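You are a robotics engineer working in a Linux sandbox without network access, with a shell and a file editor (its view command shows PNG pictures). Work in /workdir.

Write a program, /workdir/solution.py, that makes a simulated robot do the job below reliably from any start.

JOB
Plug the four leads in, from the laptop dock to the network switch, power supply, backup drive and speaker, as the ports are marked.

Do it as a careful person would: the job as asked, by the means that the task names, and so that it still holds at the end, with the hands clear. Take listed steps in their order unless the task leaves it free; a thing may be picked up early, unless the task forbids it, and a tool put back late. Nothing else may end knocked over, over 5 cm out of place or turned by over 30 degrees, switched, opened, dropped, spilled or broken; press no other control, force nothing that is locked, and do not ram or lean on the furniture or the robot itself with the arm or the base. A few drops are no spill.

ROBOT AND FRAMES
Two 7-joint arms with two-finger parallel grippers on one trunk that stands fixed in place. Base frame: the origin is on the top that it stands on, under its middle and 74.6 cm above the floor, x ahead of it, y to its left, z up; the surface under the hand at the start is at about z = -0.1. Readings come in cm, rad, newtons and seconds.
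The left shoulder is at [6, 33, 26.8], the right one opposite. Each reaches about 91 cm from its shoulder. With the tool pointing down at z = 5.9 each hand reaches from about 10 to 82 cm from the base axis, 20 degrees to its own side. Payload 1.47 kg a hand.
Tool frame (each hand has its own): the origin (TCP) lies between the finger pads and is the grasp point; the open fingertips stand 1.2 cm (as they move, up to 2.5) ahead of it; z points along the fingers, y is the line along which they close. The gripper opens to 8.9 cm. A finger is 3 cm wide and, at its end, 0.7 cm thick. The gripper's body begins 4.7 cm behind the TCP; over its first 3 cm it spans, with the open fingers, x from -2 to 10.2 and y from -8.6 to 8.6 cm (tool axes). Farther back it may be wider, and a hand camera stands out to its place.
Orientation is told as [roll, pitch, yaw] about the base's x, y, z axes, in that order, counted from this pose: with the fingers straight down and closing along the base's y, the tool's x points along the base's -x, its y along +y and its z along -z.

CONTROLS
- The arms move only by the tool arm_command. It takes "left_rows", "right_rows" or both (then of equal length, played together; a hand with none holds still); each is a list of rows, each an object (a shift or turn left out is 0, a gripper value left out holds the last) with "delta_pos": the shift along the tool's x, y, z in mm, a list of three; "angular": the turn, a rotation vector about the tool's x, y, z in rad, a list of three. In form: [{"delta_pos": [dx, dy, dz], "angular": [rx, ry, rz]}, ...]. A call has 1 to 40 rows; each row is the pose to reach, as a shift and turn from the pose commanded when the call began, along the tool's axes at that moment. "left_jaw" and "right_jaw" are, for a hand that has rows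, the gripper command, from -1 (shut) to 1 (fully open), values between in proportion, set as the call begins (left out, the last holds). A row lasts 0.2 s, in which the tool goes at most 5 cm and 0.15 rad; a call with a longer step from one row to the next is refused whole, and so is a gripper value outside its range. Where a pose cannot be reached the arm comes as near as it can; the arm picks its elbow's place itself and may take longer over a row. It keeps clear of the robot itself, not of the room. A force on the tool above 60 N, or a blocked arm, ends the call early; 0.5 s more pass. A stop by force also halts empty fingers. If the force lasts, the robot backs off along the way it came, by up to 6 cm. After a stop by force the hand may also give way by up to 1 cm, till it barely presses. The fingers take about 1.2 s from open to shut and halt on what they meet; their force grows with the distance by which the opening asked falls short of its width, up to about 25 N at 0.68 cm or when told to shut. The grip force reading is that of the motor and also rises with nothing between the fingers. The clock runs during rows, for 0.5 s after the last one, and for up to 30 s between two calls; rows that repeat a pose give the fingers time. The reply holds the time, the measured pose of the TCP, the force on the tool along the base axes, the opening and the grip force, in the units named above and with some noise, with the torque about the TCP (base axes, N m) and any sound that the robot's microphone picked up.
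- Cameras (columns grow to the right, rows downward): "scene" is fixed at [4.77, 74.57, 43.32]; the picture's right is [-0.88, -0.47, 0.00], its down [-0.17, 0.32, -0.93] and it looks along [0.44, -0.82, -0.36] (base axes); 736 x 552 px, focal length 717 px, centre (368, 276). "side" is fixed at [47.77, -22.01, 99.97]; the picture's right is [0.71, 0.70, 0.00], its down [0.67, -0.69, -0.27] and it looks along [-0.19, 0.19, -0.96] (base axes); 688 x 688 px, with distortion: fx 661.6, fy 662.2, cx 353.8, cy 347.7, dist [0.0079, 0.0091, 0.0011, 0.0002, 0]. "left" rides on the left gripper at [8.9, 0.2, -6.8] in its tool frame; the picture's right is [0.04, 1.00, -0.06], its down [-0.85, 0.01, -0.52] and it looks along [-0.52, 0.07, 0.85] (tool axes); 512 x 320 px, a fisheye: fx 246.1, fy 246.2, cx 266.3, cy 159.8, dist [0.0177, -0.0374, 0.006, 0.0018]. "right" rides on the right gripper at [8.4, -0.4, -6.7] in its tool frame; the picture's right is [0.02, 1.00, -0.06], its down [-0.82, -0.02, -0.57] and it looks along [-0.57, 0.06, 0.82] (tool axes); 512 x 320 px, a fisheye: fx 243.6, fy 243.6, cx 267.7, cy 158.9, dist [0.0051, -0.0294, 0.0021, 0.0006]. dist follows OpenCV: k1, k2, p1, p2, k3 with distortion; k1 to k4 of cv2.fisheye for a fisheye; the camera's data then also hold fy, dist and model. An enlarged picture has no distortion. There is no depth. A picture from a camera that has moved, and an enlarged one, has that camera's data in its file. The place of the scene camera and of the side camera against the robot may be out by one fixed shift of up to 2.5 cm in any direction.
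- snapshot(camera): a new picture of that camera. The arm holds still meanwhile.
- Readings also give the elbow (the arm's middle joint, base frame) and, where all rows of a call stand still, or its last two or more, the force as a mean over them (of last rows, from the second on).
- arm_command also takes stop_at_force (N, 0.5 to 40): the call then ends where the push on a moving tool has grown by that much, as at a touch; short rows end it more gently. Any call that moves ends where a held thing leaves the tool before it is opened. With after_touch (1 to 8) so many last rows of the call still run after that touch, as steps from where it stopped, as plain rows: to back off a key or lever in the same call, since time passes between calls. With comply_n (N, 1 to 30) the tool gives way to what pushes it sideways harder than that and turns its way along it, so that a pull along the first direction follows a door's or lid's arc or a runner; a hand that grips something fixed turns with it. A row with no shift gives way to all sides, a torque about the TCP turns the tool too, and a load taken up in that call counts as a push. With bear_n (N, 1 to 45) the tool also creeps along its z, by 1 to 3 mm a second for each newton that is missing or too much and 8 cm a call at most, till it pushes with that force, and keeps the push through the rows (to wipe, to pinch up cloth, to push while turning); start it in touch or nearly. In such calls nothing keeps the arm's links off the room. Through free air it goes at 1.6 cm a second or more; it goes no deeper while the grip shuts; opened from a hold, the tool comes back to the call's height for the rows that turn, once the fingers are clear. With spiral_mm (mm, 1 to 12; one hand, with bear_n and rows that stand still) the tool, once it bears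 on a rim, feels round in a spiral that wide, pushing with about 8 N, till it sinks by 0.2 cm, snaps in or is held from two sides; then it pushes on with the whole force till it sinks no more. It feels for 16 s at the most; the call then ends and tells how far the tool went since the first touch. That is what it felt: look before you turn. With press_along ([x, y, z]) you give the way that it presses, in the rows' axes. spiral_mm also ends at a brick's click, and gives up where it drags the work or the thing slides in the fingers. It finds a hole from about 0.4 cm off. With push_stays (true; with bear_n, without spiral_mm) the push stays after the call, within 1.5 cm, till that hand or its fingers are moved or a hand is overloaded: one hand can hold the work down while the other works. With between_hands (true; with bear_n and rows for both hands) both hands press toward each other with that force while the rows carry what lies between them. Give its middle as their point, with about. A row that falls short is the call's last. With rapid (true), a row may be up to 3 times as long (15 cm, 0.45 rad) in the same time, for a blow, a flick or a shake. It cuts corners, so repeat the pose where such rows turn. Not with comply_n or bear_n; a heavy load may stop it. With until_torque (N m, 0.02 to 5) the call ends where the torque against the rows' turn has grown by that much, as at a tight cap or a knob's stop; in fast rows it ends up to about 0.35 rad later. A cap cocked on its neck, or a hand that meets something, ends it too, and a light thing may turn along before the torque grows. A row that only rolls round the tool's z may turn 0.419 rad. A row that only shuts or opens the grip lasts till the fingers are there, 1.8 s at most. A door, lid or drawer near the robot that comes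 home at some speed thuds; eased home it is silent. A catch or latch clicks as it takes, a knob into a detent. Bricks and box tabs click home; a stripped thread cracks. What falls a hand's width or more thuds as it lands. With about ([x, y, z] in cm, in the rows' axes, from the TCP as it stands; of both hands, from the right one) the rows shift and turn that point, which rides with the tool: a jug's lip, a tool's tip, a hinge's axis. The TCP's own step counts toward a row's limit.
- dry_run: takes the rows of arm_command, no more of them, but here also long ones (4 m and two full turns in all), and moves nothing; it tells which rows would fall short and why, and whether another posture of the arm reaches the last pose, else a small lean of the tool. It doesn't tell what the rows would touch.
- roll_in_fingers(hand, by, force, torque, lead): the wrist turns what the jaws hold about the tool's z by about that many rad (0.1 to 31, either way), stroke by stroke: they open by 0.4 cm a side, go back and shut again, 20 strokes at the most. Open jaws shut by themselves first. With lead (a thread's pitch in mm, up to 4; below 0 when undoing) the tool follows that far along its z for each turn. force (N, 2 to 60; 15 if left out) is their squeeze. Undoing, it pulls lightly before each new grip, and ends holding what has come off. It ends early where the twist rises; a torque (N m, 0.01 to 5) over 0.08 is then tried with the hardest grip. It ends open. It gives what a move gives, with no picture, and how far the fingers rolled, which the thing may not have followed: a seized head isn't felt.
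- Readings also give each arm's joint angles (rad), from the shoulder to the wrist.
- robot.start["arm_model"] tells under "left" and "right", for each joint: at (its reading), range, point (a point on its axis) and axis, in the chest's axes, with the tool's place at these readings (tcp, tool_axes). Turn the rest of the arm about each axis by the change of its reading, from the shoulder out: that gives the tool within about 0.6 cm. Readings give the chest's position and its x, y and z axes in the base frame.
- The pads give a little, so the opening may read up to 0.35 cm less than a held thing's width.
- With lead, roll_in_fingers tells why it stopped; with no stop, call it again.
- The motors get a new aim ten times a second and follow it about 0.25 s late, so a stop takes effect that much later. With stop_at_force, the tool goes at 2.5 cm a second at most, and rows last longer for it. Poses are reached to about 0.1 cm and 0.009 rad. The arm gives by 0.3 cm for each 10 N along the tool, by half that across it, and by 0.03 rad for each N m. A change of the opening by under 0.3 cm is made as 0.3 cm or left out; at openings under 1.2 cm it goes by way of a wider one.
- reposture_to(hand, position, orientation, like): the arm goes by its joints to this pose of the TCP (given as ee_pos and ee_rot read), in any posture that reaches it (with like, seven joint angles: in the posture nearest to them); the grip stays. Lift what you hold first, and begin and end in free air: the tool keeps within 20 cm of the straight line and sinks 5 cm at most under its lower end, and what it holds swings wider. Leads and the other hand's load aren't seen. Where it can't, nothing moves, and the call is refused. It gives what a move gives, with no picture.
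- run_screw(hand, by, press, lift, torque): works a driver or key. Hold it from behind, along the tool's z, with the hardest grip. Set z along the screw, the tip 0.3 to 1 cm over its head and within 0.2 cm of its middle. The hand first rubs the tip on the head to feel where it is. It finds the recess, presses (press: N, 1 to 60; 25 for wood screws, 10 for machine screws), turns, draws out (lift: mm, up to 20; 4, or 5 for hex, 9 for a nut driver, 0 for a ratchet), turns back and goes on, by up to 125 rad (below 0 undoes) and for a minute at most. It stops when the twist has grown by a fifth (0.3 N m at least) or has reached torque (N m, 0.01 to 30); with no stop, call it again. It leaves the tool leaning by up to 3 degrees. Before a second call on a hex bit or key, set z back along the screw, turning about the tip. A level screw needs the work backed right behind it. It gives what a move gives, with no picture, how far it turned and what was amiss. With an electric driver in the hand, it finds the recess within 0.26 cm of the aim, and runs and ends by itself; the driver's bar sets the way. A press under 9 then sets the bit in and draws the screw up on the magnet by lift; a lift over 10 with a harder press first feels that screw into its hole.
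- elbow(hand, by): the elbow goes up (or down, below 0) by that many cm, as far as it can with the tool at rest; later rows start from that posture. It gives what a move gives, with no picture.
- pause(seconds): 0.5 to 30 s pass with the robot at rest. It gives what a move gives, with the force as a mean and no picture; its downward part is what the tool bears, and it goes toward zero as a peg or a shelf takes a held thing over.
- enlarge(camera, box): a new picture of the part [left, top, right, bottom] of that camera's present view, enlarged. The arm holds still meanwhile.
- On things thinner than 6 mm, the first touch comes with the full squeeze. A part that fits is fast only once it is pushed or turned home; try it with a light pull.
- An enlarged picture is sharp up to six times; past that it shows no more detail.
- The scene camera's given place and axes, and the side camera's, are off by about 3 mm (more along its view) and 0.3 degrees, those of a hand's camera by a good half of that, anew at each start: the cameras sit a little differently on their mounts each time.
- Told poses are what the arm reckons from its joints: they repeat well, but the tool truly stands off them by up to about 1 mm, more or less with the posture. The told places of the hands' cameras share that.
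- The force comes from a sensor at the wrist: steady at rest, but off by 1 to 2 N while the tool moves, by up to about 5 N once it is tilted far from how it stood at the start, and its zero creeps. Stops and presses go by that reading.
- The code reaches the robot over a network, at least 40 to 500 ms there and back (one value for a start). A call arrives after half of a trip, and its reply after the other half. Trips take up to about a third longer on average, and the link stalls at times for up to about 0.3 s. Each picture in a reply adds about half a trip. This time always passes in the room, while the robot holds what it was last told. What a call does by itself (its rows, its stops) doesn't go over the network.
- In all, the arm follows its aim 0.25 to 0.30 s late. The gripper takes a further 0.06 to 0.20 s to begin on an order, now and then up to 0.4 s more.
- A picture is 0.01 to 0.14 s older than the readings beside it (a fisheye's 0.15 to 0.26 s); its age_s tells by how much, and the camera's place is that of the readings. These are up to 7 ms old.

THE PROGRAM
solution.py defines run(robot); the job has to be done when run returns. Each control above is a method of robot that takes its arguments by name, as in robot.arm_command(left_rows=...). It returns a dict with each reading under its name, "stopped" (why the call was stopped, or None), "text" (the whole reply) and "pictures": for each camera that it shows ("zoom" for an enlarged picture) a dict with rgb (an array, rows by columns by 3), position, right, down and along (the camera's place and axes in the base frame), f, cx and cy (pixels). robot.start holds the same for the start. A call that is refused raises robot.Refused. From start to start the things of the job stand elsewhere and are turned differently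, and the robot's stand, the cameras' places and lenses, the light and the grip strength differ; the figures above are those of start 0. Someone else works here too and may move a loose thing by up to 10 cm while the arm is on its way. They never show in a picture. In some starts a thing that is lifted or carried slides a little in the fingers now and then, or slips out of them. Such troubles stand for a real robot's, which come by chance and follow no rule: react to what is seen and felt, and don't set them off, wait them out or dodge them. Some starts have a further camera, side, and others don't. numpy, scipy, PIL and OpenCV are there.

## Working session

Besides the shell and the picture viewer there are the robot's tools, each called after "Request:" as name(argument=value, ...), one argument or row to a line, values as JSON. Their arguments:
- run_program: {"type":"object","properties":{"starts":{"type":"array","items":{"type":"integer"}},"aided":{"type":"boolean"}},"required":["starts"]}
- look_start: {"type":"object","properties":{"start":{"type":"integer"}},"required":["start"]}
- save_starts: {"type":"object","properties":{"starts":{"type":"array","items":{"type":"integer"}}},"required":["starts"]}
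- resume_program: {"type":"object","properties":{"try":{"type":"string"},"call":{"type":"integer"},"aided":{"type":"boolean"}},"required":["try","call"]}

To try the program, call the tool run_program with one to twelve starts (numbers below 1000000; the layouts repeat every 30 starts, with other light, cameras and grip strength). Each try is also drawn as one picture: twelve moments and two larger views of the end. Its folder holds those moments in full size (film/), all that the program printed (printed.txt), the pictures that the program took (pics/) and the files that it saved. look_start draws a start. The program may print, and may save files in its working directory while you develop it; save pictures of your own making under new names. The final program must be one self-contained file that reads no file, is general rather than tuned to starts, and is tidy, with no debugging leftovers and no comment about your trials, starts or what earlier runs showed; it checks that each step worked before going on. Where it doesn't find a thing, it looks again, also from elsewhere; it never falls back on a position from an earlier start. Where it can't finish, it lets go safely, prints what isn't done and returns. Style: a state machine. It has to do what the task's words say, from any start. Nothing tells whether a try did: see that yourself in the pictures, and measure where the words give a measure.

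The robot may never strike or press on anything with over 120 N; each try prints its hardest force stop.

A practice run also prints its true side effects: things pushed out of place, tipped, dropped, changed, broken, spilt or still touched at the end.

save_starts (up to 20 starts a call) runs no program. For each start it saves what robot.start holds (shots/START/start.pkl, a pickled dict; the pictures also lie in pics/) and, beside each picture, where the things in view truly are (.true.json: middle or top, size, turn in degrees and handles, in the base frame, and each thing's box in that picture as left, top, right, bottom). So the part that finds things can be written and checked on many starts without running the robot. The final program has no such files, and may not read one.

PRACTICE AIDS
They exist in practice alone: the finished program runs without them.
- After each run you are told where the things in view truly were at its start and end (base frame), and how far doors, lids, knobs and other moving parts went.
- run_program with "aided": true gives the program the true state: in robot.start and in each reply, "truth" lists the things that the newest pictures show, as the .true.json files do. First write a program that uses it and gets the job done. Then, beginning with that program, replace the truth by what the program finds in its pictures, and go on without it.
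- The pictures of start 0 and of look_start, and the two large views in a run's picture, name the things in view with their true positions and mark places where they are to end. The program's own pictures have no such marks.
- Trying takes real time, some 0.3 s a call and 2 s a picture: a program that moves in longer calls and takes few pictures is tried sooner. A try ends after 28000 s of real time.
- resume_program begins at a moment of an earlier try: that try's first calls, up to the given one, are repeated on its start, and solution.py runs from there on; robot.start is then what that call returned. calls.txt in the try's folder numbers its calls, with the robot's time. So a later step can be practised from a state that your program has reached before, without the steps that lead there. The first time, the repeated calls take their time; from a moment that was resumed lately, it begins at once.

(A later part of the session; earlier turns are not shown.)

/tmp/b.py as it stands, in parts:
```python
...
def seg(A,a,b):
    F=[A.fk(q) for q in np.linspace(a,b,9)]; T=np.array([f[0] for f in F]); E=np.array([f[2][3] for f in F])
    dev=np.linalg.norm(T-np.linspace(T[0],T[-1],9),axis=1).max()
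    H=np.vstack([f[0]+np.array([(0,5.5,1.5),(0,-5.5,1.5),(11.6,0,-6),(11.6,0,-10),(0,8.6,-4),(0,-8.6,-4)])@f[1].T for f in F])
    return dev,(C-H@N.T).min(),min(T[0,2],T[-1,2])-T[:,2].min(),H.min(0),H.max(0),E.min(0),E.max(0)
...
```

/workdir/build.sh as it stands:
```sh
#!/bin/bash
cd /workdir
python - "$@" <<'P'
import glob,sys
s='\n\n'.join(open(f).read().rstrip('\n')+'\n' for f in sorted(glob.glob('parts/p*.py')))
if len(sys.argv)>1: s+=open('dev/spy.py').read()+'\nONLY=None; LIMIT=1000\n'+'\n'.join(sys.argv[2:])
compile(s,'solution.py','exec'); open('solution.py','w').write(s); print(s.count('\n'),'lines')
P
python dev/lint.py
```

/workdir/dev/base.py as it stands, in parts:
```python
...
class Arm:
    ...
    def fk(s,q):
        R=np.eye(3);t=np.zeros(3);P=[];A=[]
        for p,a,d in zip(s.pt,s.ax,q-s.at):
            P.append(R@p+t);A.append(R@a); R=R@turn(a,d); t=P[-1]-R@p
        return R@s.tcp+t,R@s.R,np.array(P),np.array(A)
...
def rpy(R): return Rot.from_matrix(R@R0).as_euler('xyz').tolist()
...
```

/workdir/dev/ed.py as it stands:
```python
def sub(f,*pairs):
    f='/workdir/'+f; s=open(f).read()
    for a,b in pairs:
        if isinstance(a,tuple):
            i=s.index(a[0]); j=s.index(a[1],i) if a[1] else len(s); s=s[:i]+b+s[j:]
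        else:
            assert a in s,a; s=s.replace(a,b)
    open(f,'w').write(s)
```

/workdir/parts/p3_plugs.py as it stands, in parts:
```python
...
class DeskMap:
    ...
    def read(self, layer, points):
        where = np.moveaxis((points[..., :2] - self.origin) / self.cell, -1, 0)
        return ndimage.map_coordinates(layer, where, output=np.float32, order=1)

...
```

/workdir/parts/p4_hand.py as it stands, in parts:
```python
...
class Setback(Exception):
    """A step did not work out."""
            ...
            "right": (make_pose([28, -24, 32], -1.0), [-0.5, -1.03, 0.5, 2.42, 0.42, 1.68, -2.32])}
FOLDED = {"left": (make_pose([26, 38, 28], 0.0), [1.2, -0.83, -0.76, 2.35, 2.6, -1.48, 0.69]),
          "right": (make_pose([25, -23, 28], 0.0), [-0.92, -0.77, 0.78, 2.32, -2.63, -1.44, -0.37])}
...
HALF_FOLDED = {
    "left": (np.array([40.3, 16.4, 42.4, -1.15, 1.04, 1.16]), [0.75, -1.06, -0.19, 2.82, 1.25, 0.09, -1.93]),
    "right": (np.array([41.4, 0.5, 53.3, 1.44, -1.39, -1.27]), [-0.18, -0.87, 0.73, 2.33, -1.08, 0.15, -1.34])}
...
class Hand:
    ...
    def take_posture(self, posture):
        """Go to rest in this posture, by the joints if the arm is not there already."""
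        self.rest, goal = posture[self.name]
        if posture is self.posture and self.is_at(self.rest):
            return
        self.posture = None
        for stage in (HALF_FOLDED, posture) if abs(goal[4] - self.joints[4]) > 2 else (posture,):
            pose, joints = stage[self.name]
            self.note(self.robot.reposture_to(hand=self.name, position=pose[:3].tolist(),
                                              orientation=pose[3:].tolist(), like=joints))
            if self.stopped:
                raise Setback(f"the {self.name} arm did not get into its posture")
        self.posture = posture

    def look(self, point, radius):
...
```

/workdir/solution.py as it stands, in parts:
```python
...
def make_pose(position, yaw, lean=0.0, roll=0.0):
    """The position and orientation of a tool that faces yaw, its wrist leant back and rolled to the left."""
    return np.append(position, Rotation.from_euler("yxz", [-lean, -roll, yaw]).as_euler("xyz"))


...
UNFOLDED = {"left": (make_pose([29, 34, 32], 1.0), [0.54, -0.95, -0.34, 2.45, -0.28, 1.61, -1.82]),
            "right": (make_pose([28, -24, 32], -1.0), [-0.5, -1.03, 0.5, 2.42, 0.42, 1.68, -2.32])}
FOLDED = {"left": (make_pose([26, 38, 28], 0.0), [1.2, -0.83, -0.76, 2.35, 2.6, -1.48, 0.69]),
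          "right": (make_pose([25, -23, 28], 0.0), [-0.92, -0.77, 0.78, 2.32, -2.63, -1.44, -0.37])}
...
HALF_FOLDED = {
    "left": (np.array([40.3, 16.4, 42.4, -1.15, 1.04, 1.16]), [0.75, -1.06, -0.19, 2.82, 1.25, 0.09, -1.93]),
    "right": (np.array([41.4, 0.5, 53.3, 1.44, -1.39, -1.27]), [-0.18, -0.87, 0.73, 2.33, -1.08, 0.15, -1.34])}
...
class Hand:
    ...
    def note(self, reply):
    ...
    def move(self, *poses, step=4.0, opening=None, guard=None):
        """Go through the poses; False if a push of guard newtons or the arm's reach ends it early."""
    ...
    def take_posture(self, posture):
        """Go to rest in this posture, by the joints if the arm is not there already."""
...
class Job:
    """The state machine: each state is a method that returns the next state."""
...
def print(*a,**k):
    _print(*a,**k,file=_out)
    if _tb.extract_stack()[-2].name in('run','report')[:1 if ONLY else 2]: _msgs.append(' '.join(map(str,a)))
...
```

```bash
cd /workdir; cat runs/046_start214/trace.txt | cut -c1-220; cut -c1-260 runs/046_start214/calls.txt; head -12 runs/046_start213/trace.txt | cut -c1-200; ls shots | head -40; ls dev
```

```text
== get_ready call 0 t 0 pic 0
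    1 l [29.   34.02 32.02] [0. 0. 1.] [ 0.   0.2 -0.2] 8.88  E45 J2.5,1.6
    2 r [37.93  2.03 32.01] [-0.  0.  0.] [ 0.  -0.1 -0.3] 8.88  E-30 J1.8,1.4
    3 r [ 27.99 -23.99  32.01] [ 0.  0. -1.] [-0.3  0.   0.2] 8.88  E-21 J2.4,1.7
    4 l [40.27 16.42 42.34] [-1.16  1.04  1.15] [ 0.2  0.1 -1. ] 8.88  E50 J2.8,0.1
get_ready: it found no way there; nothing moved
== withdraw call 5 t 11 pic 0
    6 l [25.91 38.   28.17] [ 0.01  0.   -0.  ] [ 0.1  0.1 -0.1] 8.88  E49 J2.6,1.7
Not done: the ports were not found, so no lead is plugged in.
END t 16 cpu 0
1 1.8 s reposture_to
2 4.3 s arm_command
3 7.6 s reposture_to
4 10.6 s reposture_to
5 15.7 s arm_command
== get_ready call 0 t 0 pic 0
    1 l [29.02 34.02 32.  ] [-0.  0.  1.] [ 0.  -0.4  0.1] 8.88  E45 J2.5,1.6
    2 r [37.95  2.01 31.96] [0. 0. 0.] [0.  0.2 0. ] 8.88  E-30 J1.8,1.4
    3 r [ 28.03 -24.04  32.  ] [-0.  0. -1.] [0.  0.5 0. ] 8.88  E-21 J2.4,1.7
    4 l [40.32 16.42 42.34] [-1.15  1.04  1.16] [-0.8  1.1  0.5] 8.88  E49 J2.8,0.1
    5 l [25.94 38.   28.06] [ 0. -0.  0.] [ 0.3 -0.1  0. ] 8.88  E51 J2.3,-1.4
    6 l [25.96 38.01 28.05] [ 0. -0. -0.] [ 0.4 -0.1  0. ] 8.88  E51 J2.3,-1.4
    9 r [41.45  0.52 53.31] [ 1.44 -1.39 -1.27] [-0.6  0.5  0.2] 8.88  E-26 J2.3,0.2
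    10 r [ 25.   -23.01  28.02] [0. 0. 0.] [ 0.   0.3 -0.2] 8.88  E-18 J2.3,-1.4
    11 r [ 25.01 -23.    28.02] [0.   0.   0.01] [ 0.2  0.2 -0.1] 8.88  E-18 J2.3,-1.4
  cam [array([-0.16,  0.1 ,  0.6 ]), array([0.06, 0.08, 0.02])]
== read_ports call 13 t 25 pic 4
0
1
10
11
12
13
14
15
16
17
18
19
2
20
21
22
23
24
25
26
27
28
29
3
4
5
6
7
8
9
base.py
c.py
chk.py
data.py
depths.py
ed.py
exp.sh
exp_head.py
h2.py
holds.py
kin.py
lib.py
lint.py
p.sh
parked.py
s.sh
seat2.py
seat3.py
seat4.py
sheet.py
show.py
spy.py
sw.py
t1.py
t2.py
t3.py
t4.py
t5.py
t6.py
t7.py
t8.py
t9.py
tilt.py
truth.py
```

```bash
cd /workdir && cat dev/kin.py; ls /tmp/*.py; ls -t /tmp/*.py | head -5
```

```text
import sys; sys.path.insert(0,'/workdir/dev')
from base import *
np.set_printoptions(precision=2,suppress=True,linewidth=200)
d=pickle.load(open('/workdir/shots/0/start.pkl','rb'))
A={h:Arm(d,h) for h in('left','right')}
t,Q,P,_=A['right'].fk(np.array([1.841,-1.62,-1.449,2.274,-1.52,1.7,-3.065])); print(t,rpy(Q),P[3])
for h,p,y,pt in(('right',[48.9,-30.1,2.5],.94,-.37),('right',[53,-32,4.7],.23,-.37),('right',[45,-36,4.7],-.25,-.37),('right',[27,-26,2.5],-.3,-.37),('right',[30,-38,2.5],-.6,-.37),('right',[24,-24,2.5],-.5,0),('right',[17,-8,2.5],1.3,0),('left',[19,24,2.5],.5,0),('right',[19,24,2.5],.5,0),('left',[49,27,2.5],-1.3,0),('left',[48,35,4.7],.2,0),('left',[24,23,2.5],.4,0),('left',[30,26,2.5],0,0)):
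    for side in(-1,1):
        t=time.time();q,e,el=A[h].ik(np.array(p),tool_R(y,pt),side);print(h,p,y,pt,side,q,round(e,2),el,round(time.time()-t,2))
/tmp/a.py
/tmp/b.py
/tmp/e.py
/tmp/h.py
/tmp/p2_old.py
/tmp/p3_old.py
/tmp/t.py
/tmp/t3.py
/tmp/h.py
/tmp/b.py
/tmp/t3.py
/tmp/a.py
/tmp/e.py
```

```bash
cd /workdir && cat dev/base.py | head -60; cat /tmp/a.py; echo ------; cat /tmp/e.py | head -60
```

```text
import numpy as np, cv2, pickle, time, os
from scipy.spatial.transform import Rotation as Rot
R0=np.diag([-1.,1.,-1.])
def tool_R(yaw=0,pitch=0,roll=0): return Rot.from_euler('xyz',[roll,pitch,yaw]).as_matrix()@R0
class Bot:
    def __init__(s,robot):
        s.r=robot; s.last=robot.start; s.n=0; s.log=[]
    def pose(s,h):
        r=s.last[h+'_ee_rot']
        return np.array(s.last[h+'_ee_pos'],float),tool_R(r[2],r[1],r[0])
    def call(s,name,**k):
        t=time.time()
        o=getattr(s.r,name)(**k)
        if 'left_ee_pos' in o: s.last=o
        s.dt=time.time()-t
        return o
    def move(s,h,p,R=None,jaw=None,step=3.0,hold=1,**k):
        p0,Ra=s.pose(h)
        if R is None: R=Ra
        d=Ra.T@(np.array(p,float)-p0); w=Rot.from_matrix(Ra.T@R).as_rotvec()
        n=int(max(1,np.ceil(np.linalg.norm(d)/step),np.ceil(np.linalg.norm(w)/0.12)))
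        rows=[{'delta_pos':(d*10*min(i,n)/n).tolist(),'angular':(w*min(i,n)/n).tolist()} for i in range(1,n+1+hold)]
        a={h+'_rows':rows}
        if jaw is not None: a[h+'_jaw']=jaw
        return s.call('arm_command',**a,**k)
    def snap(s,c,tag=''):
        o=s.call('snapshot',camera=c); p=o['pictures'][c]; s.keep(p,c,tag); return p
    def zoom(s,c,box,tag=''):
        o=s.call('enlarge',camera=c,box=box); p=o['pictures']['zoom']; s.keep(p,c,tag); return p
    def keep(s,p,c,tag):
        q=dict(p); q['cam']=c; q['tag']=tag
        if c in('left','right'): q['tool']=s.pose(c)
        s.log.append(q)
    def save(s): pickle.dump(s.log,open('log.pkl','wb'))
def cam_R(p): return np.array([p['right'],p['down'],p['along']],float)
def project(p,X):
    c=(np.asarray(X,float)-p['position'])@cam_R(p).T
    u=c[...,:2]/c[...,2:]
    if p.get('model')=='fisheye':
        r=np.linalg.norm(c[...,:2],axis=-1,keepdims=True)+1e-12; t=np.arctan2(r,c[...,2:]); k=p['dist']
        u=c[...,:2]/r*t*(1+k[0]*t**2+k[1]*t**4+k[2]*t**6+k[3]*t**8)
    return u*p['f']+[p['cx'],p['cy']]
def ray(p,uv):
    uv=np.asarray(uv,float)
    d=np.concatenate([(uv-[p['cx'],p['cy']])/p['f'],np.ones(uv.shape[:-1]+(1,))],-1)@cam_R(p)
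    return d/np.linalg.norm(d,axis=-1,keepdims=True)
def onz(p,uv,z):
    d=ray(p,uv); return p['position']+d*((z-p['position'][2])/d[...,2:])
def live_cam(b,h):
    st=b.r.start; p=st['pictures'][h]; r=st[h+'_ee_rot']; Ra=tool_R(r[2],r[1],r[0]); p1,R=b.pose(h)
    q={k:v for k,v in p.items() if k!='rgb'}; D=R@Ra.T
    q['position']=p1+D@(p['position']-np.array(st[h+'_ee_pos']))
    for k in('right','down','along'): q[k]=D@p[k]
    return q
def look(b,h,X,half,tag=''):
    u=project(live_cam(b,h),X); u=np.clip(u,half,[512-half,320-half])
    return b.zoom(h,[int(u[0]-half),int(u[1]-half),int(u[0]+half),int(u[1]+half)],tag)
from scipy.optimize import least_squares
def turn(axis,a): return cv2.Rodrigues(np.asarray(axis,float)*a)[0]
class Arm:
import sys,re,glob; sys.path.insert(0,'/workdir/dev')
from base import *
np.set_printoptions(precision=2,suppress=True,linewidth=200)
# walls from the traces
W={}
for f in sorted(glob.glob('/workdir/runs/*/trace.txt')):
    s=int(re.search(r'start(\d+)',f)[1])%30; T=open(f).read()
    m=re.search(r'desk (\S+) (\S+) \[([^]]*)\] \[\[([^]]*)\]\s*\[([^]]*)\]',T)
    if m:
        yaw=float(m[2]); o=np.array(m[3].split(),float); side=np.array(m[5].split(),float).min()
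        W[s]=(yaw,o,side)
pickle.dump(W,open('/tmp/walls.pkl','wb'))
for s in range(30):
    d=pickle.load(open(f'/workdir/shots/{s}/start.pkl','rb')); A=Arm(d,'right')
    if s not in W: print(s,'?'); continue
    yaw,o,side=W[s]; n=np.array([-np.sin(yaw),np.cos(yaw),0])
    def gap(q):
        P=A.fk(np.array(q))[2]; return ((P-o)@n-side+26.5)
    U=[0.02, -0.87, 0.23, 2.45, 0.17, 1.56, -1.98]; F=[-0.92, -0.77, 0.78, 2.32, -2.63, -1.44, -0.37]
    g=np.array([gap(q) for q in np.linspace(A.at,U,11)]); h=np.array([gap(q) for q in np.linspace(U,F,11)])
    print(s,'yaw %.2f'%yaw,'sh %.1f'%g[0,0],'j3',g[0,2].round(1),g[:,2].min().round(1),g[-1,2].round(1),h[-1,2].round(1),'elbow',g[0,3].round(1),g[:,3].min().round(1),g[-1,3].round(1),h[:,3].min().round(1),h[-1,3].round(1))
print(A.fk(np.array(U))[2],A.fk(np.array(F))[2])
for q in np.linspace(U,F,6): t,R,P,_=A.fk(q); print(t,R[:,2],P[3],P[4])
------
import sys; sys.path.insert(0,'/workdir/dev')
from ed import sub
sub('parts/p3_plugs.py',
("""        unseen = ~self.seen[::every, ::every]
        nearest = ndimage.distance_transform_edt(unseen, return_distances=False, return_indices=True)
        coarse = ndimage.median_filter(logs[::every, ::every][tuple(nearest)], (15, 15, 1))
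""","""        coarse, seen = logs[::every, ::every], self.seen[::every, ::every]
        usual = np.median(coarse[seen], 0) if seen.any() else 0
        bare = seen & (((coarse - usual) @ HUES).max(2) < 0.4)
        nearest = ndimage.distance_transform_edt(~bare, return_distances=False, return_indices=True)
        coarse = ndimage.median_filter(coarse[tuple(nearest)], (15, 15, 1))
"""))
sub('parts/p2_ports.py',("np.float32([lead.hue for lead in LEADS if not lead.is_black]).T","HUES"))
sub('parts/p1_geometry.py',('DOCK = "laptop dock"\n','HUES = np.float32([lead.hue for lead in LEADS if not lead.is_black]).T\nDOCK = "laptop dock"\n'))
```

```bash
cd /workdir && sed -n '60,100p' dev/base.py; cat /tmp/b.py | head -50
```

```text
class Arm:
    def __init__(s,start,h):
        m=start['arm_model'][h]; s.h=h
        s.at=np.array(m['at']); s.lim=np.array(m['range']); c=np.array(start['chest position'])
        s.pt=np.array(m['point'])+c; s.ax=np.array(m['axis']); s.tcp=np.array(m['tcp'])+c; s.R=np.array(m['tool_axes']).T
    def fk(s,q):
        R=np.eye(3);t=np.zeros(3);P=[];A=[]
        for p,a,d in zip(s.pt,s.ax,q-s.at):
            P.append(R@p+t);A.append(R@a); R=R@turn(a,d); t=P[-1]-R@p
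        return R@s.tcp+t,R@s.R,np.array(P),np.array(A)
    def ik(s,p,R,side,m7=.3):
        lo,hi=(s.lim+[.12,-.12]).T
        lo[6],hi[6]=(-.6,s.lim[6,1]-m7) if side>0 else (s.lim[6,0]+m7,.6)
        az=np.arctan2(p[1]-s.pt[0,1],p[0]-s.pt[0,0]); lat=np.array([-np.sin(az),np.cos(az),0])
        def f(q):
            t,Q,P,A=s.fk(q); return np.r_[(t-p)*20,cv2.Rodrigues(Q@R.T)[0].ravel()*400,(P[3]-P[0])@lat*.1,q[2]*.3]
        def J(q):
            t,Q,P,A=s.fk(q); e=np.cross(A,P[3]-P)@lat*.1; e[3:]=0
            return np.vstack([np.cross(A,t-P).T*20,A.T*400,e,np.eye(7)[2]*.3])
        r=least_squares(f,[az*s.ax[0,2],.1,0,2.2,0,.8,2.4*side],J,bounds=(lo,hi),max_nfev=60)
        return r.x,np.linalg.norm(r.fun[:6])/20,s.fk(r.x)[2][3]
def brief(o,h,tag=''):
    ex=[l for l in o['text'].split('\n') if not l.startswith(('left','right','chest','clock'))]
    print(tag,*[o[h+'_'+k] for k in ('ee_pos','ee_rot','wrist_force','opening','elbow')],o[h+'_joint angles'][6],o['clock'],[e[:60] for e in ex])
def rpy(R): return Rot.from_matrix(R@R0).as_euler('xyz').tolist()
def repost(b,h,p,R,side):
    q,e,el=Arm(b.model,h).ik(np.array(p,float),R,side)
    return b.call('reposture_to',hand=h,position=[float(v) for v in p],orientation=rpy(R),like=q.tolist())
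import sys,re,glob; sys.path.insert(0,'/workdir/dev')
from base import *
from scipy.optimize import minimize
np.set_printoptions(precision=2,suppress=True,linewidth=200)
d=pickle.load(open(f'/workdir/shots/29/start.pkl','rb')); W=pickle.load(open('/tmp/walls.pkl','rb'))
N=np.array([[np.cos(y),np.sin(y),0] for y,o,s in W.values()]); C=np.array([o@n+19 for (y,o,s),n in zip(W.values(),N)])
print('wall x',[(y,((C-N[:,1]*y)/N[:,0]).min().round()) for y in(-30,-15,0,15,30,45)])
def seg(A,a,b):
    F=[A.fk(q) for q in np.linspace(a,b,9)]; T=np.array([f[0] for f in F]); E=np.array([f[2][3] for f in F])
    dev=np.linalg.norm(T-np.linspace(T[0],T[-1],9),axis=1).max()
    H=np.vstack([f[0]+np.array([(0,5.5,1.5),(0,-5.5,1.5),(11.6,0,-6),(11.6,0,-10),(0,8.6,-4),(0,-8.6,-4)])@f[1].T for f in F])
    return dev,(C-H@N.T).min(),min(T[0,2],T[-1,2])-T[:,2].min(),H.min(0),H.max(0),E.min(0),E.max(0)
r=lambda x:max(x,0)
for h,U,F,ms in(('right',[-0.46,-1.02,0.48,2.42,0.41,1.67,-2.29],[-0.88,-0.74,0.78,2.32,-2.65,-1.42,-0.34],([-.5,-.95,1.,2.6,-.9,-.2,-1.2],[-.5,-.95,.6,1.8,-.9,-.2,-1.2])),
   ('left',[0.54,-0.95,-0.34,2.45,-0.28,1.61,-1.82],[1.15,-0.8,-0.75,2.35,2.63,-1.46,0.64],([.8,-.9,-1.2,2.6,1.,-.2,-.5],[.8,-.9,-.7,1.8,1.,-.2,-.5]))):
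    A=Arm(d,h); U=np.array(U); F=np.array(F)
    def cost(M):
        c=0
        for a,b in((U,M),(M,F)):
            dev,gap,sink,lo,hi,el,eh=seg(A,a,b)
            c+=r(dev-17)**2*3+r(9-gap)**2+r(sink-3)**2+r(24-lo[2])**2+r(-13.2-el[0])**2*3+r(45-el[2])**2+r(hi[2]-70)**2
            c+=(r(hi[1]-10)**2+r(-36-lo[1])**2+r(-27-el[1])**2) if h=='right' else r(3-lo[1])**2+r(hi[1]-58)**2
        return c+.3*((M-(U+F)/2)**2).sum()+100*r(M[3]-2.8)**2
    for M in ms:
        o=minimize(cost,M,method='Powell',options=dict(maxfev=1200)); M=o.x.round(2); t,R,P,_=A.fk(M); print(h,round(o.fun,1),'M',M,t,np.array(rpy(R)))
        for a,b in((U,M),(M,F)): o=seg(A,a,b); print('    ',np.array(o[:3]),*[x.round(0) for x in o[3:]])
```

```bash
cd /workdir && cat dev/exp.sh; cat > /tmp/x1.py <<'E'

def run(robot):
    np.set_printoptions(precision=2,suppress=True,linewidth=200)
    job=Job(robot); left,right=job.hands
    left.take_posture(UNFOLDED); right.move(make_pose([38, 2, 32], 0.0)); right.take_posture(UNFOLDED)
    for h in (left,right):
      for n,stage in list(zip('HFHU',(HALF_FOLDED,FOLDED,HALF_FOLDED,UNFOLDED)))*2+list(zip('HF',(HALF_FOLDED,FOLDED))):
        pose,joints=stage[h.name]
        for k in range(3):
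            try:
                o=h.note(robot.reposture_to(hand=h.name, position=pose[:3].tolist(),orientation=pose[3:].tolist(), like=joints))
                print(h.name[0],n,np.array(h.joints),o['clock']); break
            except robot.Refused as e: print(n,'refused')
E
./build.sh >/dev/null; cat /tmp/x1.py >> solution.py
```

```text
#!/bin/bash
cd /workdir; cat parts/p1_geometry.py parts/p4_hand.py dev/exp_head.py - > solution.py
```

Request:
run_program(
  starts=[214],
)

```text
start 214: the program ran to its end; ended at 74 s after 25 calls; force stops 0; side effects: none; picture: runs/047_start214/film.png
truly, at the start (base frame, cm): network lead middle [27.6, 16.9, -0.4]; network plug middle [42.3, 5.0, 0.0], turned -67.0 degrees; network plug middle [34.5, 35.1, 0.0], turned -110.0 degrees; power lead middle [32.2, 23.1, -0.3]; power plug middle [33.3, 12.0, 0.0], turned -153.0 degrees; power plug middle [40.3, 23.2, 0.0], turned -154.0 degrees; drive lead middle [36.8, -13.5, -0.4]; drive plug middle [41.7, -10.1, -0.1], turned -168.0 degrees; drive plug middle [41.0, -25.2, -0.1], turned -136.0 degrees; sound lead middle [17.0, -10.0, -0.3]; sound plug middle [31.2, 5.3, 0.0], turned -107.0 degrees; sound plug middle [27.2, -26.1, 0.0], turned -107.0 degrees
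truly, at the end (base frame, cm): network lead middle [27.6, 16.9, -0.4]; network plug middle [42.3, 5.0, 0.0], turned -67.0 degrees; network plug middle [34.5, 35.1, 0.0], turned -110.0 degrees; power lead middle [32.2, 23.1, -0.3]; power plug middle [33.3, 12.0, 0.0], turned -153.0 degrees; power plug middle [40.3, 23.2, 0.0], turned -154.0 degrees; drive lead middle [36.8, -13.5, -0.4]; drive plug middle [41.7, -10.1, -0.1], turned -168.0 degrees; drive plug middle [41.0, -25.2, -0.1], turned -136.0 degrees; sound lead middle [17.0, -10.0, -0.3]; sound plug middle [31.2, 5.3, 0.0], turned -107.0 degrees; sound plug middle [27.2, -26.1, 0.0], turned -107.0 degrees
l H [ 0.74 -1.06 -0.19  2.82  1.24  0.1  -1.92] 10.6
F refused
l F [ 1.15 -0.79 -0.75  2.35  2.63 -1.45  0.63] 15.2
H refused
l H [ 0.77 -1.06 -0.2   2.82  1.24  0.07 -1.93] 19.8
l U [ 0.53 -0.95 -0.34  2.45 -0.27  1.61 -1.82] 22.8
l H [ 0.74 -1.06 -0.18  2.82  1.24  0.1  -1.92] 25.6
l F [ 1.15 -0.79 -0.75  2.35  2.63 -1.45  0.64] 29.7
l H [ 0.74 -1.06 -0.18  2.82  1.24  0.09 -1.92] 33.8
l U [ 0.53 -0.95 -0.34  2.45 -0.27  1.61 -1.82] 36.7
l H [ 0.76 -1.07 -0.2   2.83  1.23  0.08 -1.91] 39.7
l F [ 1.15 -0.79 -0.75  2.35  2.63 -1.45  0.64] 43.7
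r H [-0.17 -0.86  0.73  2.33 -1.11  0.16 -1.32] 46.7
r F [-0.88 -0.74  0.78  2.32 -2.64 -1.43 -0.34] 49.8
r H [-0.17 -0.86  0.73  2.33 -1.1   0.17 -1.33] 52.7
r U [-0.46 -1.01  0.48  2.42  0.41  1.67 -2.29] 55.7
r H [-0.17 -0.87  0.73  2.33 -1.12  0.16 -1.31] 58.8
r F [-0.88 -0.74  0.77  2.32 -2.64 -1.42 -0.33] 61.8
r H [-0.15 -0.85  0.72  2.33 -1.13  0.17 -1.31] 64.7
r U [-0.46 -1.01  0.48  2.42  0.41  1.67 -2.29] 67.9
r H [-0.16 -0.86  0.73  2.33 -1.09  0.17 -1.33] 71.2
r F [-0.88 -0.74  0.77  2.32 -2.64 -1.43 -0.34] 74.2
```

```bash
cd /workdir && cat > /tmp/b2.py <<'E'
exec(open('/tmp/b.py').read().split("r=lambda")[0])
A=Arm(d,'left'); print(A.lim.T)
U,H,F=map(np.array,([0.53,-0.95,-0.34,2.45,-0.27,1.61,-1.82],[0.74,-1.06,-0.19,2.82,1.24,0.1,-1.92],[1.15,-0.79,-0.75,2.35,2.63,-1.45,0.63]))
for a,b in((U,H),(H,F)):
    o=seg(A,a,b); print('    ',np.array(o[:3]),*[x.round(0) for x in o[3:]])
    for q in np.linspace(a,b,7):
        t,R,P,_=A.fk(q); cam=t+R@[9.6,0,-8]
        def ds(x,a,b): s=np.clip((x-a)@(b-a)/((b-a)@(b-a)),0,1); return np.linalg.norm(x-a-s*(b-a))
        print(t.round(0),'wrist',P[5].round(0),'cam',cam.round(0),'cam-fore %.1f cam-upper %.1f wrist-upper %.1f'%(ds(cam,P[3],P[5]),ds(cam,P[1],P[3]),ds(P[5],P[1],P[3])))
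A=Arm(d,'right')
U,H,F=map(np.array,([-0.46,-1.01,0.48,2.42,0.41,1.67,-2.29],[-0.17,-0.86,0.73,2.33,-1.1,0.17,-1.33],[-0.88,-0.74,0.78,2.32,-2.64,-1.43,-0.34]))
for a,b in((U,H),(H,F)):
    o=seg(A,a,b); print('    ',np.array(o[:3]),*[x.round(0) for x in o[3:]])
E
python /tmp/b2.py
```

```text
wall x [(-30, np.float64(55.0)), (-15, np.float64(59.0)), (0, np.float64(60.0)), (15, np.float64(60.0)), (30, np.float64(58.0)), (45, np.float64(55.0))]
[[-3.05 -2.02 -3.05 -0.05 -3.05 -1.66 -3.05]
 [ 3.05  2.06  3.05  3.16  3.05  3.11  3.05]]
     [11.77 14.29  0.  ] [22. 10. 30.] [45. 39. 55.] [-11.  45.  46.] [-10.  49.  48.]
[29. 34. 32.] wrist [22. 37. 57.] cam [24. 26. 40.] cam-fore 19.8 cam-upper 23.3 wrist-upper 31.2
[31. 25. 33.] wrist [21. 35. 55.] cam [25. 20. 43.] cam-fore 19.7 cam-upper 27.6 wrist-upper 30.1
[33. 18. 36.] wrist [21. 33. 53.] cam [25. 16. 46.] cam-fore 19.7 cam-upper 32.3 wrist-upper 28.9
[34. 14. 40.] wrist [20. 32. 52.] cam [27. 13. 50.] cam-fore 19.6 cam-upper 36.4 wrist-upper 27.6
[36. 12. 43.] wrist [20. 30. 50.] cam [28. 13. 52.] cam-fore 19.6 cam-upper 39.2 wrist-upper 26.3
[39. 13. 44.] wrist [19. 29. 48.] cam [31. 15. 53.] cam-fore 19.5 cam-upper 40.6 wrist-upper 24.8
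[40. 16. 42.] wrist [18. 28. 46.] cam [33. 18. 52.] cam-fore 19.4 cam-upper 40.2 wrist-upper 23.2
     [13.32  8.84  0.8 ] [14. 12. 25.] [48. 48. 56.] [-10.  49.  46.] [ 2. 51. 50.]
[40. 16. 42.] wrist [18. 28. 46.] cam [33. 18. 52.] cam-fore 19.4 cam-upper 40.2 wrist-upper 23.2
[44. 23. 43.] wrist [20. 29. 48.] cam [40. 28. 53.] cam-fore 21.0 cam-upper 43.5 wrist-upper 25.2
[46. 30. 39.] wrist [22. 30. 50.] cam [43. 38. 48.] cam-fore 22.3 cam-upper 42.5 wrist-upper 27.0
[44. 35. 35.] wrist [24. 31. 51.] cam [39. 45. 40.] cam-fore 23.3 cam-upper 37.1 wrist-upper 28.7
[40. 38. 30.] wrist [27. 32. 52.] cam [31. 46. 33.] cam-fore 23.1 cam-upper 28.5 wrist-upper 30.2
[33. 38. 27.] wrist [29. 32. 52.] cam [22. 43. 32.] cam-fore 19.9 cam-upper 18.7 wrist-upper 31.5
[26. 38. 28.] wrist [32. 33. 53.] cam [16. 38. 36.] cam-fore 16.0 cam-upper 11.8 wrist-upper 32.6
     [16.75  9.04  0.  ] [ 21. -33.  31.] [49.  8. 56.] [-13. -26.  46.] [-13. -21.  49.]
     [11.88 14.01  0.43] [ 13. -31.  26.] [46.  9. 55.] [-13. -26.  49.] [ -2. -18.  51.]
```

```bash
cd /workdir && python - <<'E'
import sys; sys.path.insert(0,'dev')
from ed import sub
sub('parts/p4_hand.py',
("""            pose, joints = stage[self.name]
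            self.note(self.robot.reposture_to(hand=self.name, position=pose[:3].tolist(),
                                              orientation=pose[3:].tolist(), like=joints))
            if self.stopped:
                raise Setback(f"the {self.name} arm did not get into its posture")
        self.posture = posture
""","""            if not self.move_joints(*stage[self.name]):
                raise Setback(f"the {self.name} arm did not get into its posture")
        self.posture = posture

    def move_joints(self, pose, joints):
        for _ in range(6):
            with suppress(self.robot.Refused):      # the arm does not find its way at every attempt
                self.note(self.robot.reposture_to(hand=self.name, position=pose[:3].tolist(),
                                                  orientation=pose[3:].tolist(), like=joints))
                return not self.stopped
        return False
"""),
("(make_pose([26, 38, 28], 0.0), [1.2, -0.83, -0.76, 2.35, 2.6, -1.48, 0.69])","(make_pose([29, 39, 28], 0.0), [1.1, -0.7, -0.72, 2.28, 2.65, -1.44, 0.6])"))
E
./build.sh >/dev/null; sed -i 's/for h in (left,right):/for h in (left,):/; s/))\*2+/))*4+/' /tmp/x1.py; cat /tmp/x1.py >> solution.py
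```

```text
(no output)
```

Request:
run_program(
  starts=[214],
)

```text
start 214: the program ran to its end; ended at 71 s after 22 calls; force stops 0; side effects: none; picture: runs/048_start214/film.png
truly, at the start (base frame, cm): network lead middle [27.6, 16.9, -0.4]; network plug middle [42.3, 5.0, 0.0], turned -67.0 degrees; network plug middle [34.5, 35.1, 0.0], turned -110.0 degrees; power lead middle [32.2, 23.1, -0.3]; power plug middle [33.3, 12.0, 0.0], turned -153.0 degrees; power plug middle [40.3, 23.2, 0.0], turned -154.0 degrees; drive lead middle [36.8, -13.5, -0.4]; drive plug middle [41.7, -10.1, -0.1], turned -168.0 degrees; drive plug middle [41.0, -25.2, -0.1], turned -136.0 degrees; sound lead middle [17.0, -10.0, -0.3]; sound plug middle [31.2, 5.3, 0.0], turned -107.0 degrees; sound plug middle [27.2, -26.1, 0.0], turned -107.0 degrees
truly, at the end (base frame, cm): network lead middle [27.6, 16.9, -0.4]; network plug middle [42.3, 5.0, 0.0], turned -67.0 degrees; network plug middle [34.5, 35.1, 0.0], turned -110.0 degrees; power lead middle [32.2, 23.1, -0.3]; power plug middle [33.3, 12.0, 0.0], turned -153.0 degrees; power plug middle [40.3, 23.2, 0.0], turned -154.0 degrees; drive lead middle [36.8, -13.5, -0.4]; drive plug middle [41.7, -10.1, -0.1], turned -168.0 degrees; drive plug middle [41.0, -25.2, -0.1], turned -136.0 degrees; sound lead middle [17.0, -10.0, -0.3]; sound plug middle [31.2, 5.3, 0.0], turned -107.0 degrees; sound plug middle [27.2, -26.1, 0.0], turned -107.0 degrees
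l H [ 0.74 -1.06 -0.19  2.82  1.24  0.1  -1.92] 10.6
F refused
l F [ 1.11 -0.65 -0.85  2.24  2.66 -1.38  0.47] 15.3
l H [ 0.73 -1.06 -0.18  2.82  1.25  0.1  -1.92] 19.1
l U [ 0.54 -0.95 -0.34  2.45 -0.28  1.61 -1.82] 22.0
l H [ 0.74 -1.06 -0.19  2.82  1.25  0.1  -1.93] 24.9
l F [ 1.12 -0.65 -0.86  2.24  2.66 -1.39  0.47] 28.8
l H [ 0.74 -1.06 -0.18  2.82  1.24  0.1  -1.91] 32.7
l U [ 0.53 -0.95 -0.34  2.45 -0.27  1.61 -1.82] 35.5
l H [ 0.75 -1.06 -0.19  2.82  1.25  0.09 -1.93] 38.5
l F [ 1.11 -0.65 -0.85  2.24  2.66 -1.39  0.47] 43.0
l H [ 0.74 -1.06 -0.18  2.82  1.24  0.1  -1.91] 46.9
l U [ 0.53 -0.95 -0.34  2.45 -0.27  1.61 -1.82] 49.9
l H [ 0.75 -1.06 -0.2   2.82  1.24  0.1  -1.92] 52.8
l F [ 1.12 -0.65 -0.85  2.24  2.66 -1.39  0.48] 56.7
l H [ 0.74 -1.06 -0.18  2.82  1.25  0.09 -1.93] 60.6
l U [ 0.54 -0.95 -0.34  2.45 -0.27  1.61 -1.82] 63.5
l H [ 0.74 -1.06 -0.18  2.82  1.28  0.09 -1.95] 66.5
l F [ 1.12 -0.65 -0.86  2.24  2.66 -1.39  0.47] 70.3
```

```bash
cd /workdir && cat > /tmp/b3.py <<'E'
exec(open('/tmp/b.py').read().split("r=lambda")[0])
r=lambda x:max(x,0)
A=Arm(d,'left')
U,F=map(np.array,([0.53,-0.95,-0.34,2.45,-0.27,1.61,-1.82],[1.12,-0.65,-0.85,2.24,2.66,-1.39,0.47]))
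def cost(M):
    c=0
    for a,b in((U,M),(M,F)):
        dev,gap,sink,lo,hi,el,eh=seg(A,a,b)
        c+=r(dev-15.5)**2*3+r(8-gap)**2+r(sink-2)**2+r(24-lo[2])**2+r(-13.2-el[0])**2*3+r(45-el[2])**2+r(hi[2]-70)**2+r(3-lo[1])**2+r(hi[1]-58)**2
    return c+.5*((M-(U+F)/2)**2).sum()+300*r(M[3]-2.5)**2
for M in ([.8,-.9,-1.2,2.4,1.,-.2,-.5],[.75,-1.06,-.2,2.4,1.2,.1,-1.5],[.5,-1.1,-.5,2.2,1.2,.2,-1.]):
    o=minimize(cost,M,method='Powell',options=dict(maxfev=1500)); M=o.x.round(2); t,R,P,_=A.fk(M); print(round(o.fun,1),'M',M,t,np.array(rpy(R)))
    for a,b in((U,M),(M,F)): o=seg(A,a,b); print('    ',np.array(o[:3]),*[x.round(0) for x in o[3:]])
E
python /tmp/b3.py
```

```text
wall x [(-30, np.float64(55.0)), (-15, np.float64(59.0)), (0, np.float64(60.0)), (15, np.float64(60.0)), (30, np.float64(58.0)), (45, np.float64(55.0))]
1.2 M [ 1.7  -1.08 -0.43  2.46  1.4  -0.3  -0.27] [35.72  4.56 56.68] [ 1.64  0.03 -2.71]
     [15.68 16.39  0.  ] [22.  3. 31.] [44. 39. 70.] [-11.  45.  45.] [11. 56. 48.]
     [15.33  7.51  0.04] [17.  3. 26.] [51. 47. 65.] [ 3. 48. 45.] [11. 56. 52.]
0.3 M [ 0.97 -0.96 -0.04  2.5   1.57 -0.14 -0.67] [36.97 10.46 57.04] [ 1.6   0.63 -2.36]
     [14.95 19.37  0.  ] [22.  3. 31.] [41. 39. 70.] [-11.  45.  48.] [-6. 50. 48.]
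     [13.94  7.99  0.  ] [17.  7. 27.] [49. 47. 64.] [-6. 48. 48.] [ 3. 50. 52.]
0.3 M [ 1.17 -0.95 -0.22  2.5   1.67 -0.12 -0.67] [38.12  8.65 53.28] [ 1.55  0.39 -2.5 ]
     [15.4  16.14  0.  ] [22.  3. 31.] [43. 39. 68.] [-11.  45.  48.] [-1. 53. 48.]
     [13.27  8.01  0.03] [17.  6. 26.] [50. 47. 61.] [-1. 48. 48.] [ 3. 53. 52.]
```

```bash
cd /workdir && python - <<'E'
import sys; sys.path.insert(0,'dev')
from ed import sub
sub('parts/p4_hand.py',
("[40.3, 16.4, 42.4, -1.15, 1.04, 1.16]), [0.75, -1.06, -0.19, 2.82, 1.25, 0.09, -1.93]","[37.0, 10.5, 57.0, 1.6, 0.63, -2.36]), [0.97, -0.96, -0.04, 2.5, 1.57, -0.14, -0.67]"),
("[1.1, -0.7, -0.72, 2.28, 2.65, -1.44, 0.6]","[1.12, -0.65, -0.85, 2.24, 2.66, -1.39, 0.47]"))
E
./build.sh >/dev/null; cat /tmp/x1.py >> solution.py
```

```text
(no output)
```

Request:
run_program(
  starts=[214],
)

```text
start 214: the program ran to its end; ended at 61 s after 21 calls; force stops 0; side effects: none; picture: runs/049_start214/film.png
truly, at the start (base frame, cm): network lead middle [27.6, 16.9, -0.4]; network plug middle [42.3, 5.0, 0.0], turned -67.0 degrees; network plug middle [34.5, 35.1, 0.0], turned -110.0 degrees; power lead middle [32.2, 23.1, -0.3]; power plug middle [33.3, 12.0, 0.0], turned -153.0 degrees; power plug middle [40.3, 23.2, 0.0], turned -154.0 degrees; drive lead middle [36.8, -13.5, -0.4]; drive plug middle [41.7, -10.1, -0.1], turned -168.0 degrees; drive plug middle [41.0, -25.2, -0.1], turned -136.0 degrees; sound lead middle [17.0, -10.0, -0.3]; sound plug middle [31.2, 5.3, 0.0], turned -107.0 degrees; sound plug middle [27.2, -26.1, 0.0], turned -107.0 degrees
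truly, at the end (base frame, cm): network lead middle [27.6, 16.9, -0.4]; network plug middle [42.3, 5.0, 0.0], turned -67.0 degrees; network plug middle [34.5, 35.1, 0.0], turned -110.0 degrees; power lead middle [32.2, 23.1, -0.3]; power plug middle [33.3, 12.0, 0.0], turned -153.0 degrees; power plug middle [40.3, 23.2, 0.0], turned -154.0 degrees; drive lead middle [36.8, -13.5, -0.4]; drive plug middle [41.7, -10.1, -0.1], turned -168.0 degrees; drive plug middle [41.0, -25.2, -0.1], turned -136.0 degrees; sound lead middle [17.0, -10.0, -0.3]; sound plug middle [31.2, 5.3, 0.0], turned -107.0 degrees; sound plug middle [27.2, -26.1, 0.0], turned -107.0 degrees
l H [ 0.95 -0.96 -0.03  2.51  1.56 -0.13 -0.65] 10.9
l F [ 1.08 -0.62 -0.84  2.24  2.68 -1.37  0.43] 13.4
l H [ 0.95 -0.96 -0.04  2.5   1.55 -0.13 -0.65] 16.0
l U [ 0.53 -0.95 -0.34  2.45 -0.27  1.61 -1.82] 19.3
l H [ 0.95 -0.96 -0.03  2.5   1.56 -0.12 -0.64] 22.5
l F [ 1.08 -0.62 -0.85  2.24  2.68 -1.37  0.44] 25.2
l H [ 0.95 -0.96 -0.03  2.52  1.49 -0.13 -0.58] 27.9
l U [ 0.53 -0.94 -0.34  2.45 -0.27  1.61 -1.82] 31.2
l H [ 0.95 -0.96 -0.03  2.51  1.54 -0.12 -0.62] 34.4
l F [ 1.08 -0.63 -0.84  2.24  2.68 -1.37  0.44] 37.0
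l H [ 0.94 -0.96 -0.03  2.51  1.52 -0.12 -0.61] 39.5
l U [ 0.53 -0.94 -0.34  2.45 -0.27  1.61 -1.83] 42.8
l H [ 0.93 -0.96 -0.02  2.52  1.51 -0.11 -0.59] 46.0
l F [ 1.08 -0.62 -0.84  2.24  2.68 -1.37  0.44] 48.6
l H [ 0.95 -0.96 -0.03  2.52  1.51 -0.12 -0.6 ] 51.3
l U [ 0.53 -0.94 -0.34  2.45 -0.27  1.61 -1.83] 54.7
l H [ 0.94 -0.96 -0.03  2.51  1.56 -0.11 -0.64] 57.8
l F [ 1.08 -0.62 -0.84  2.23  2.68 -1.37  0.43] 60.4
```

```bash
cd /workdir && ./build.sh dev "LIMIT=2200"
```

```text
1572 lines
unused: []
long lines: 0
```

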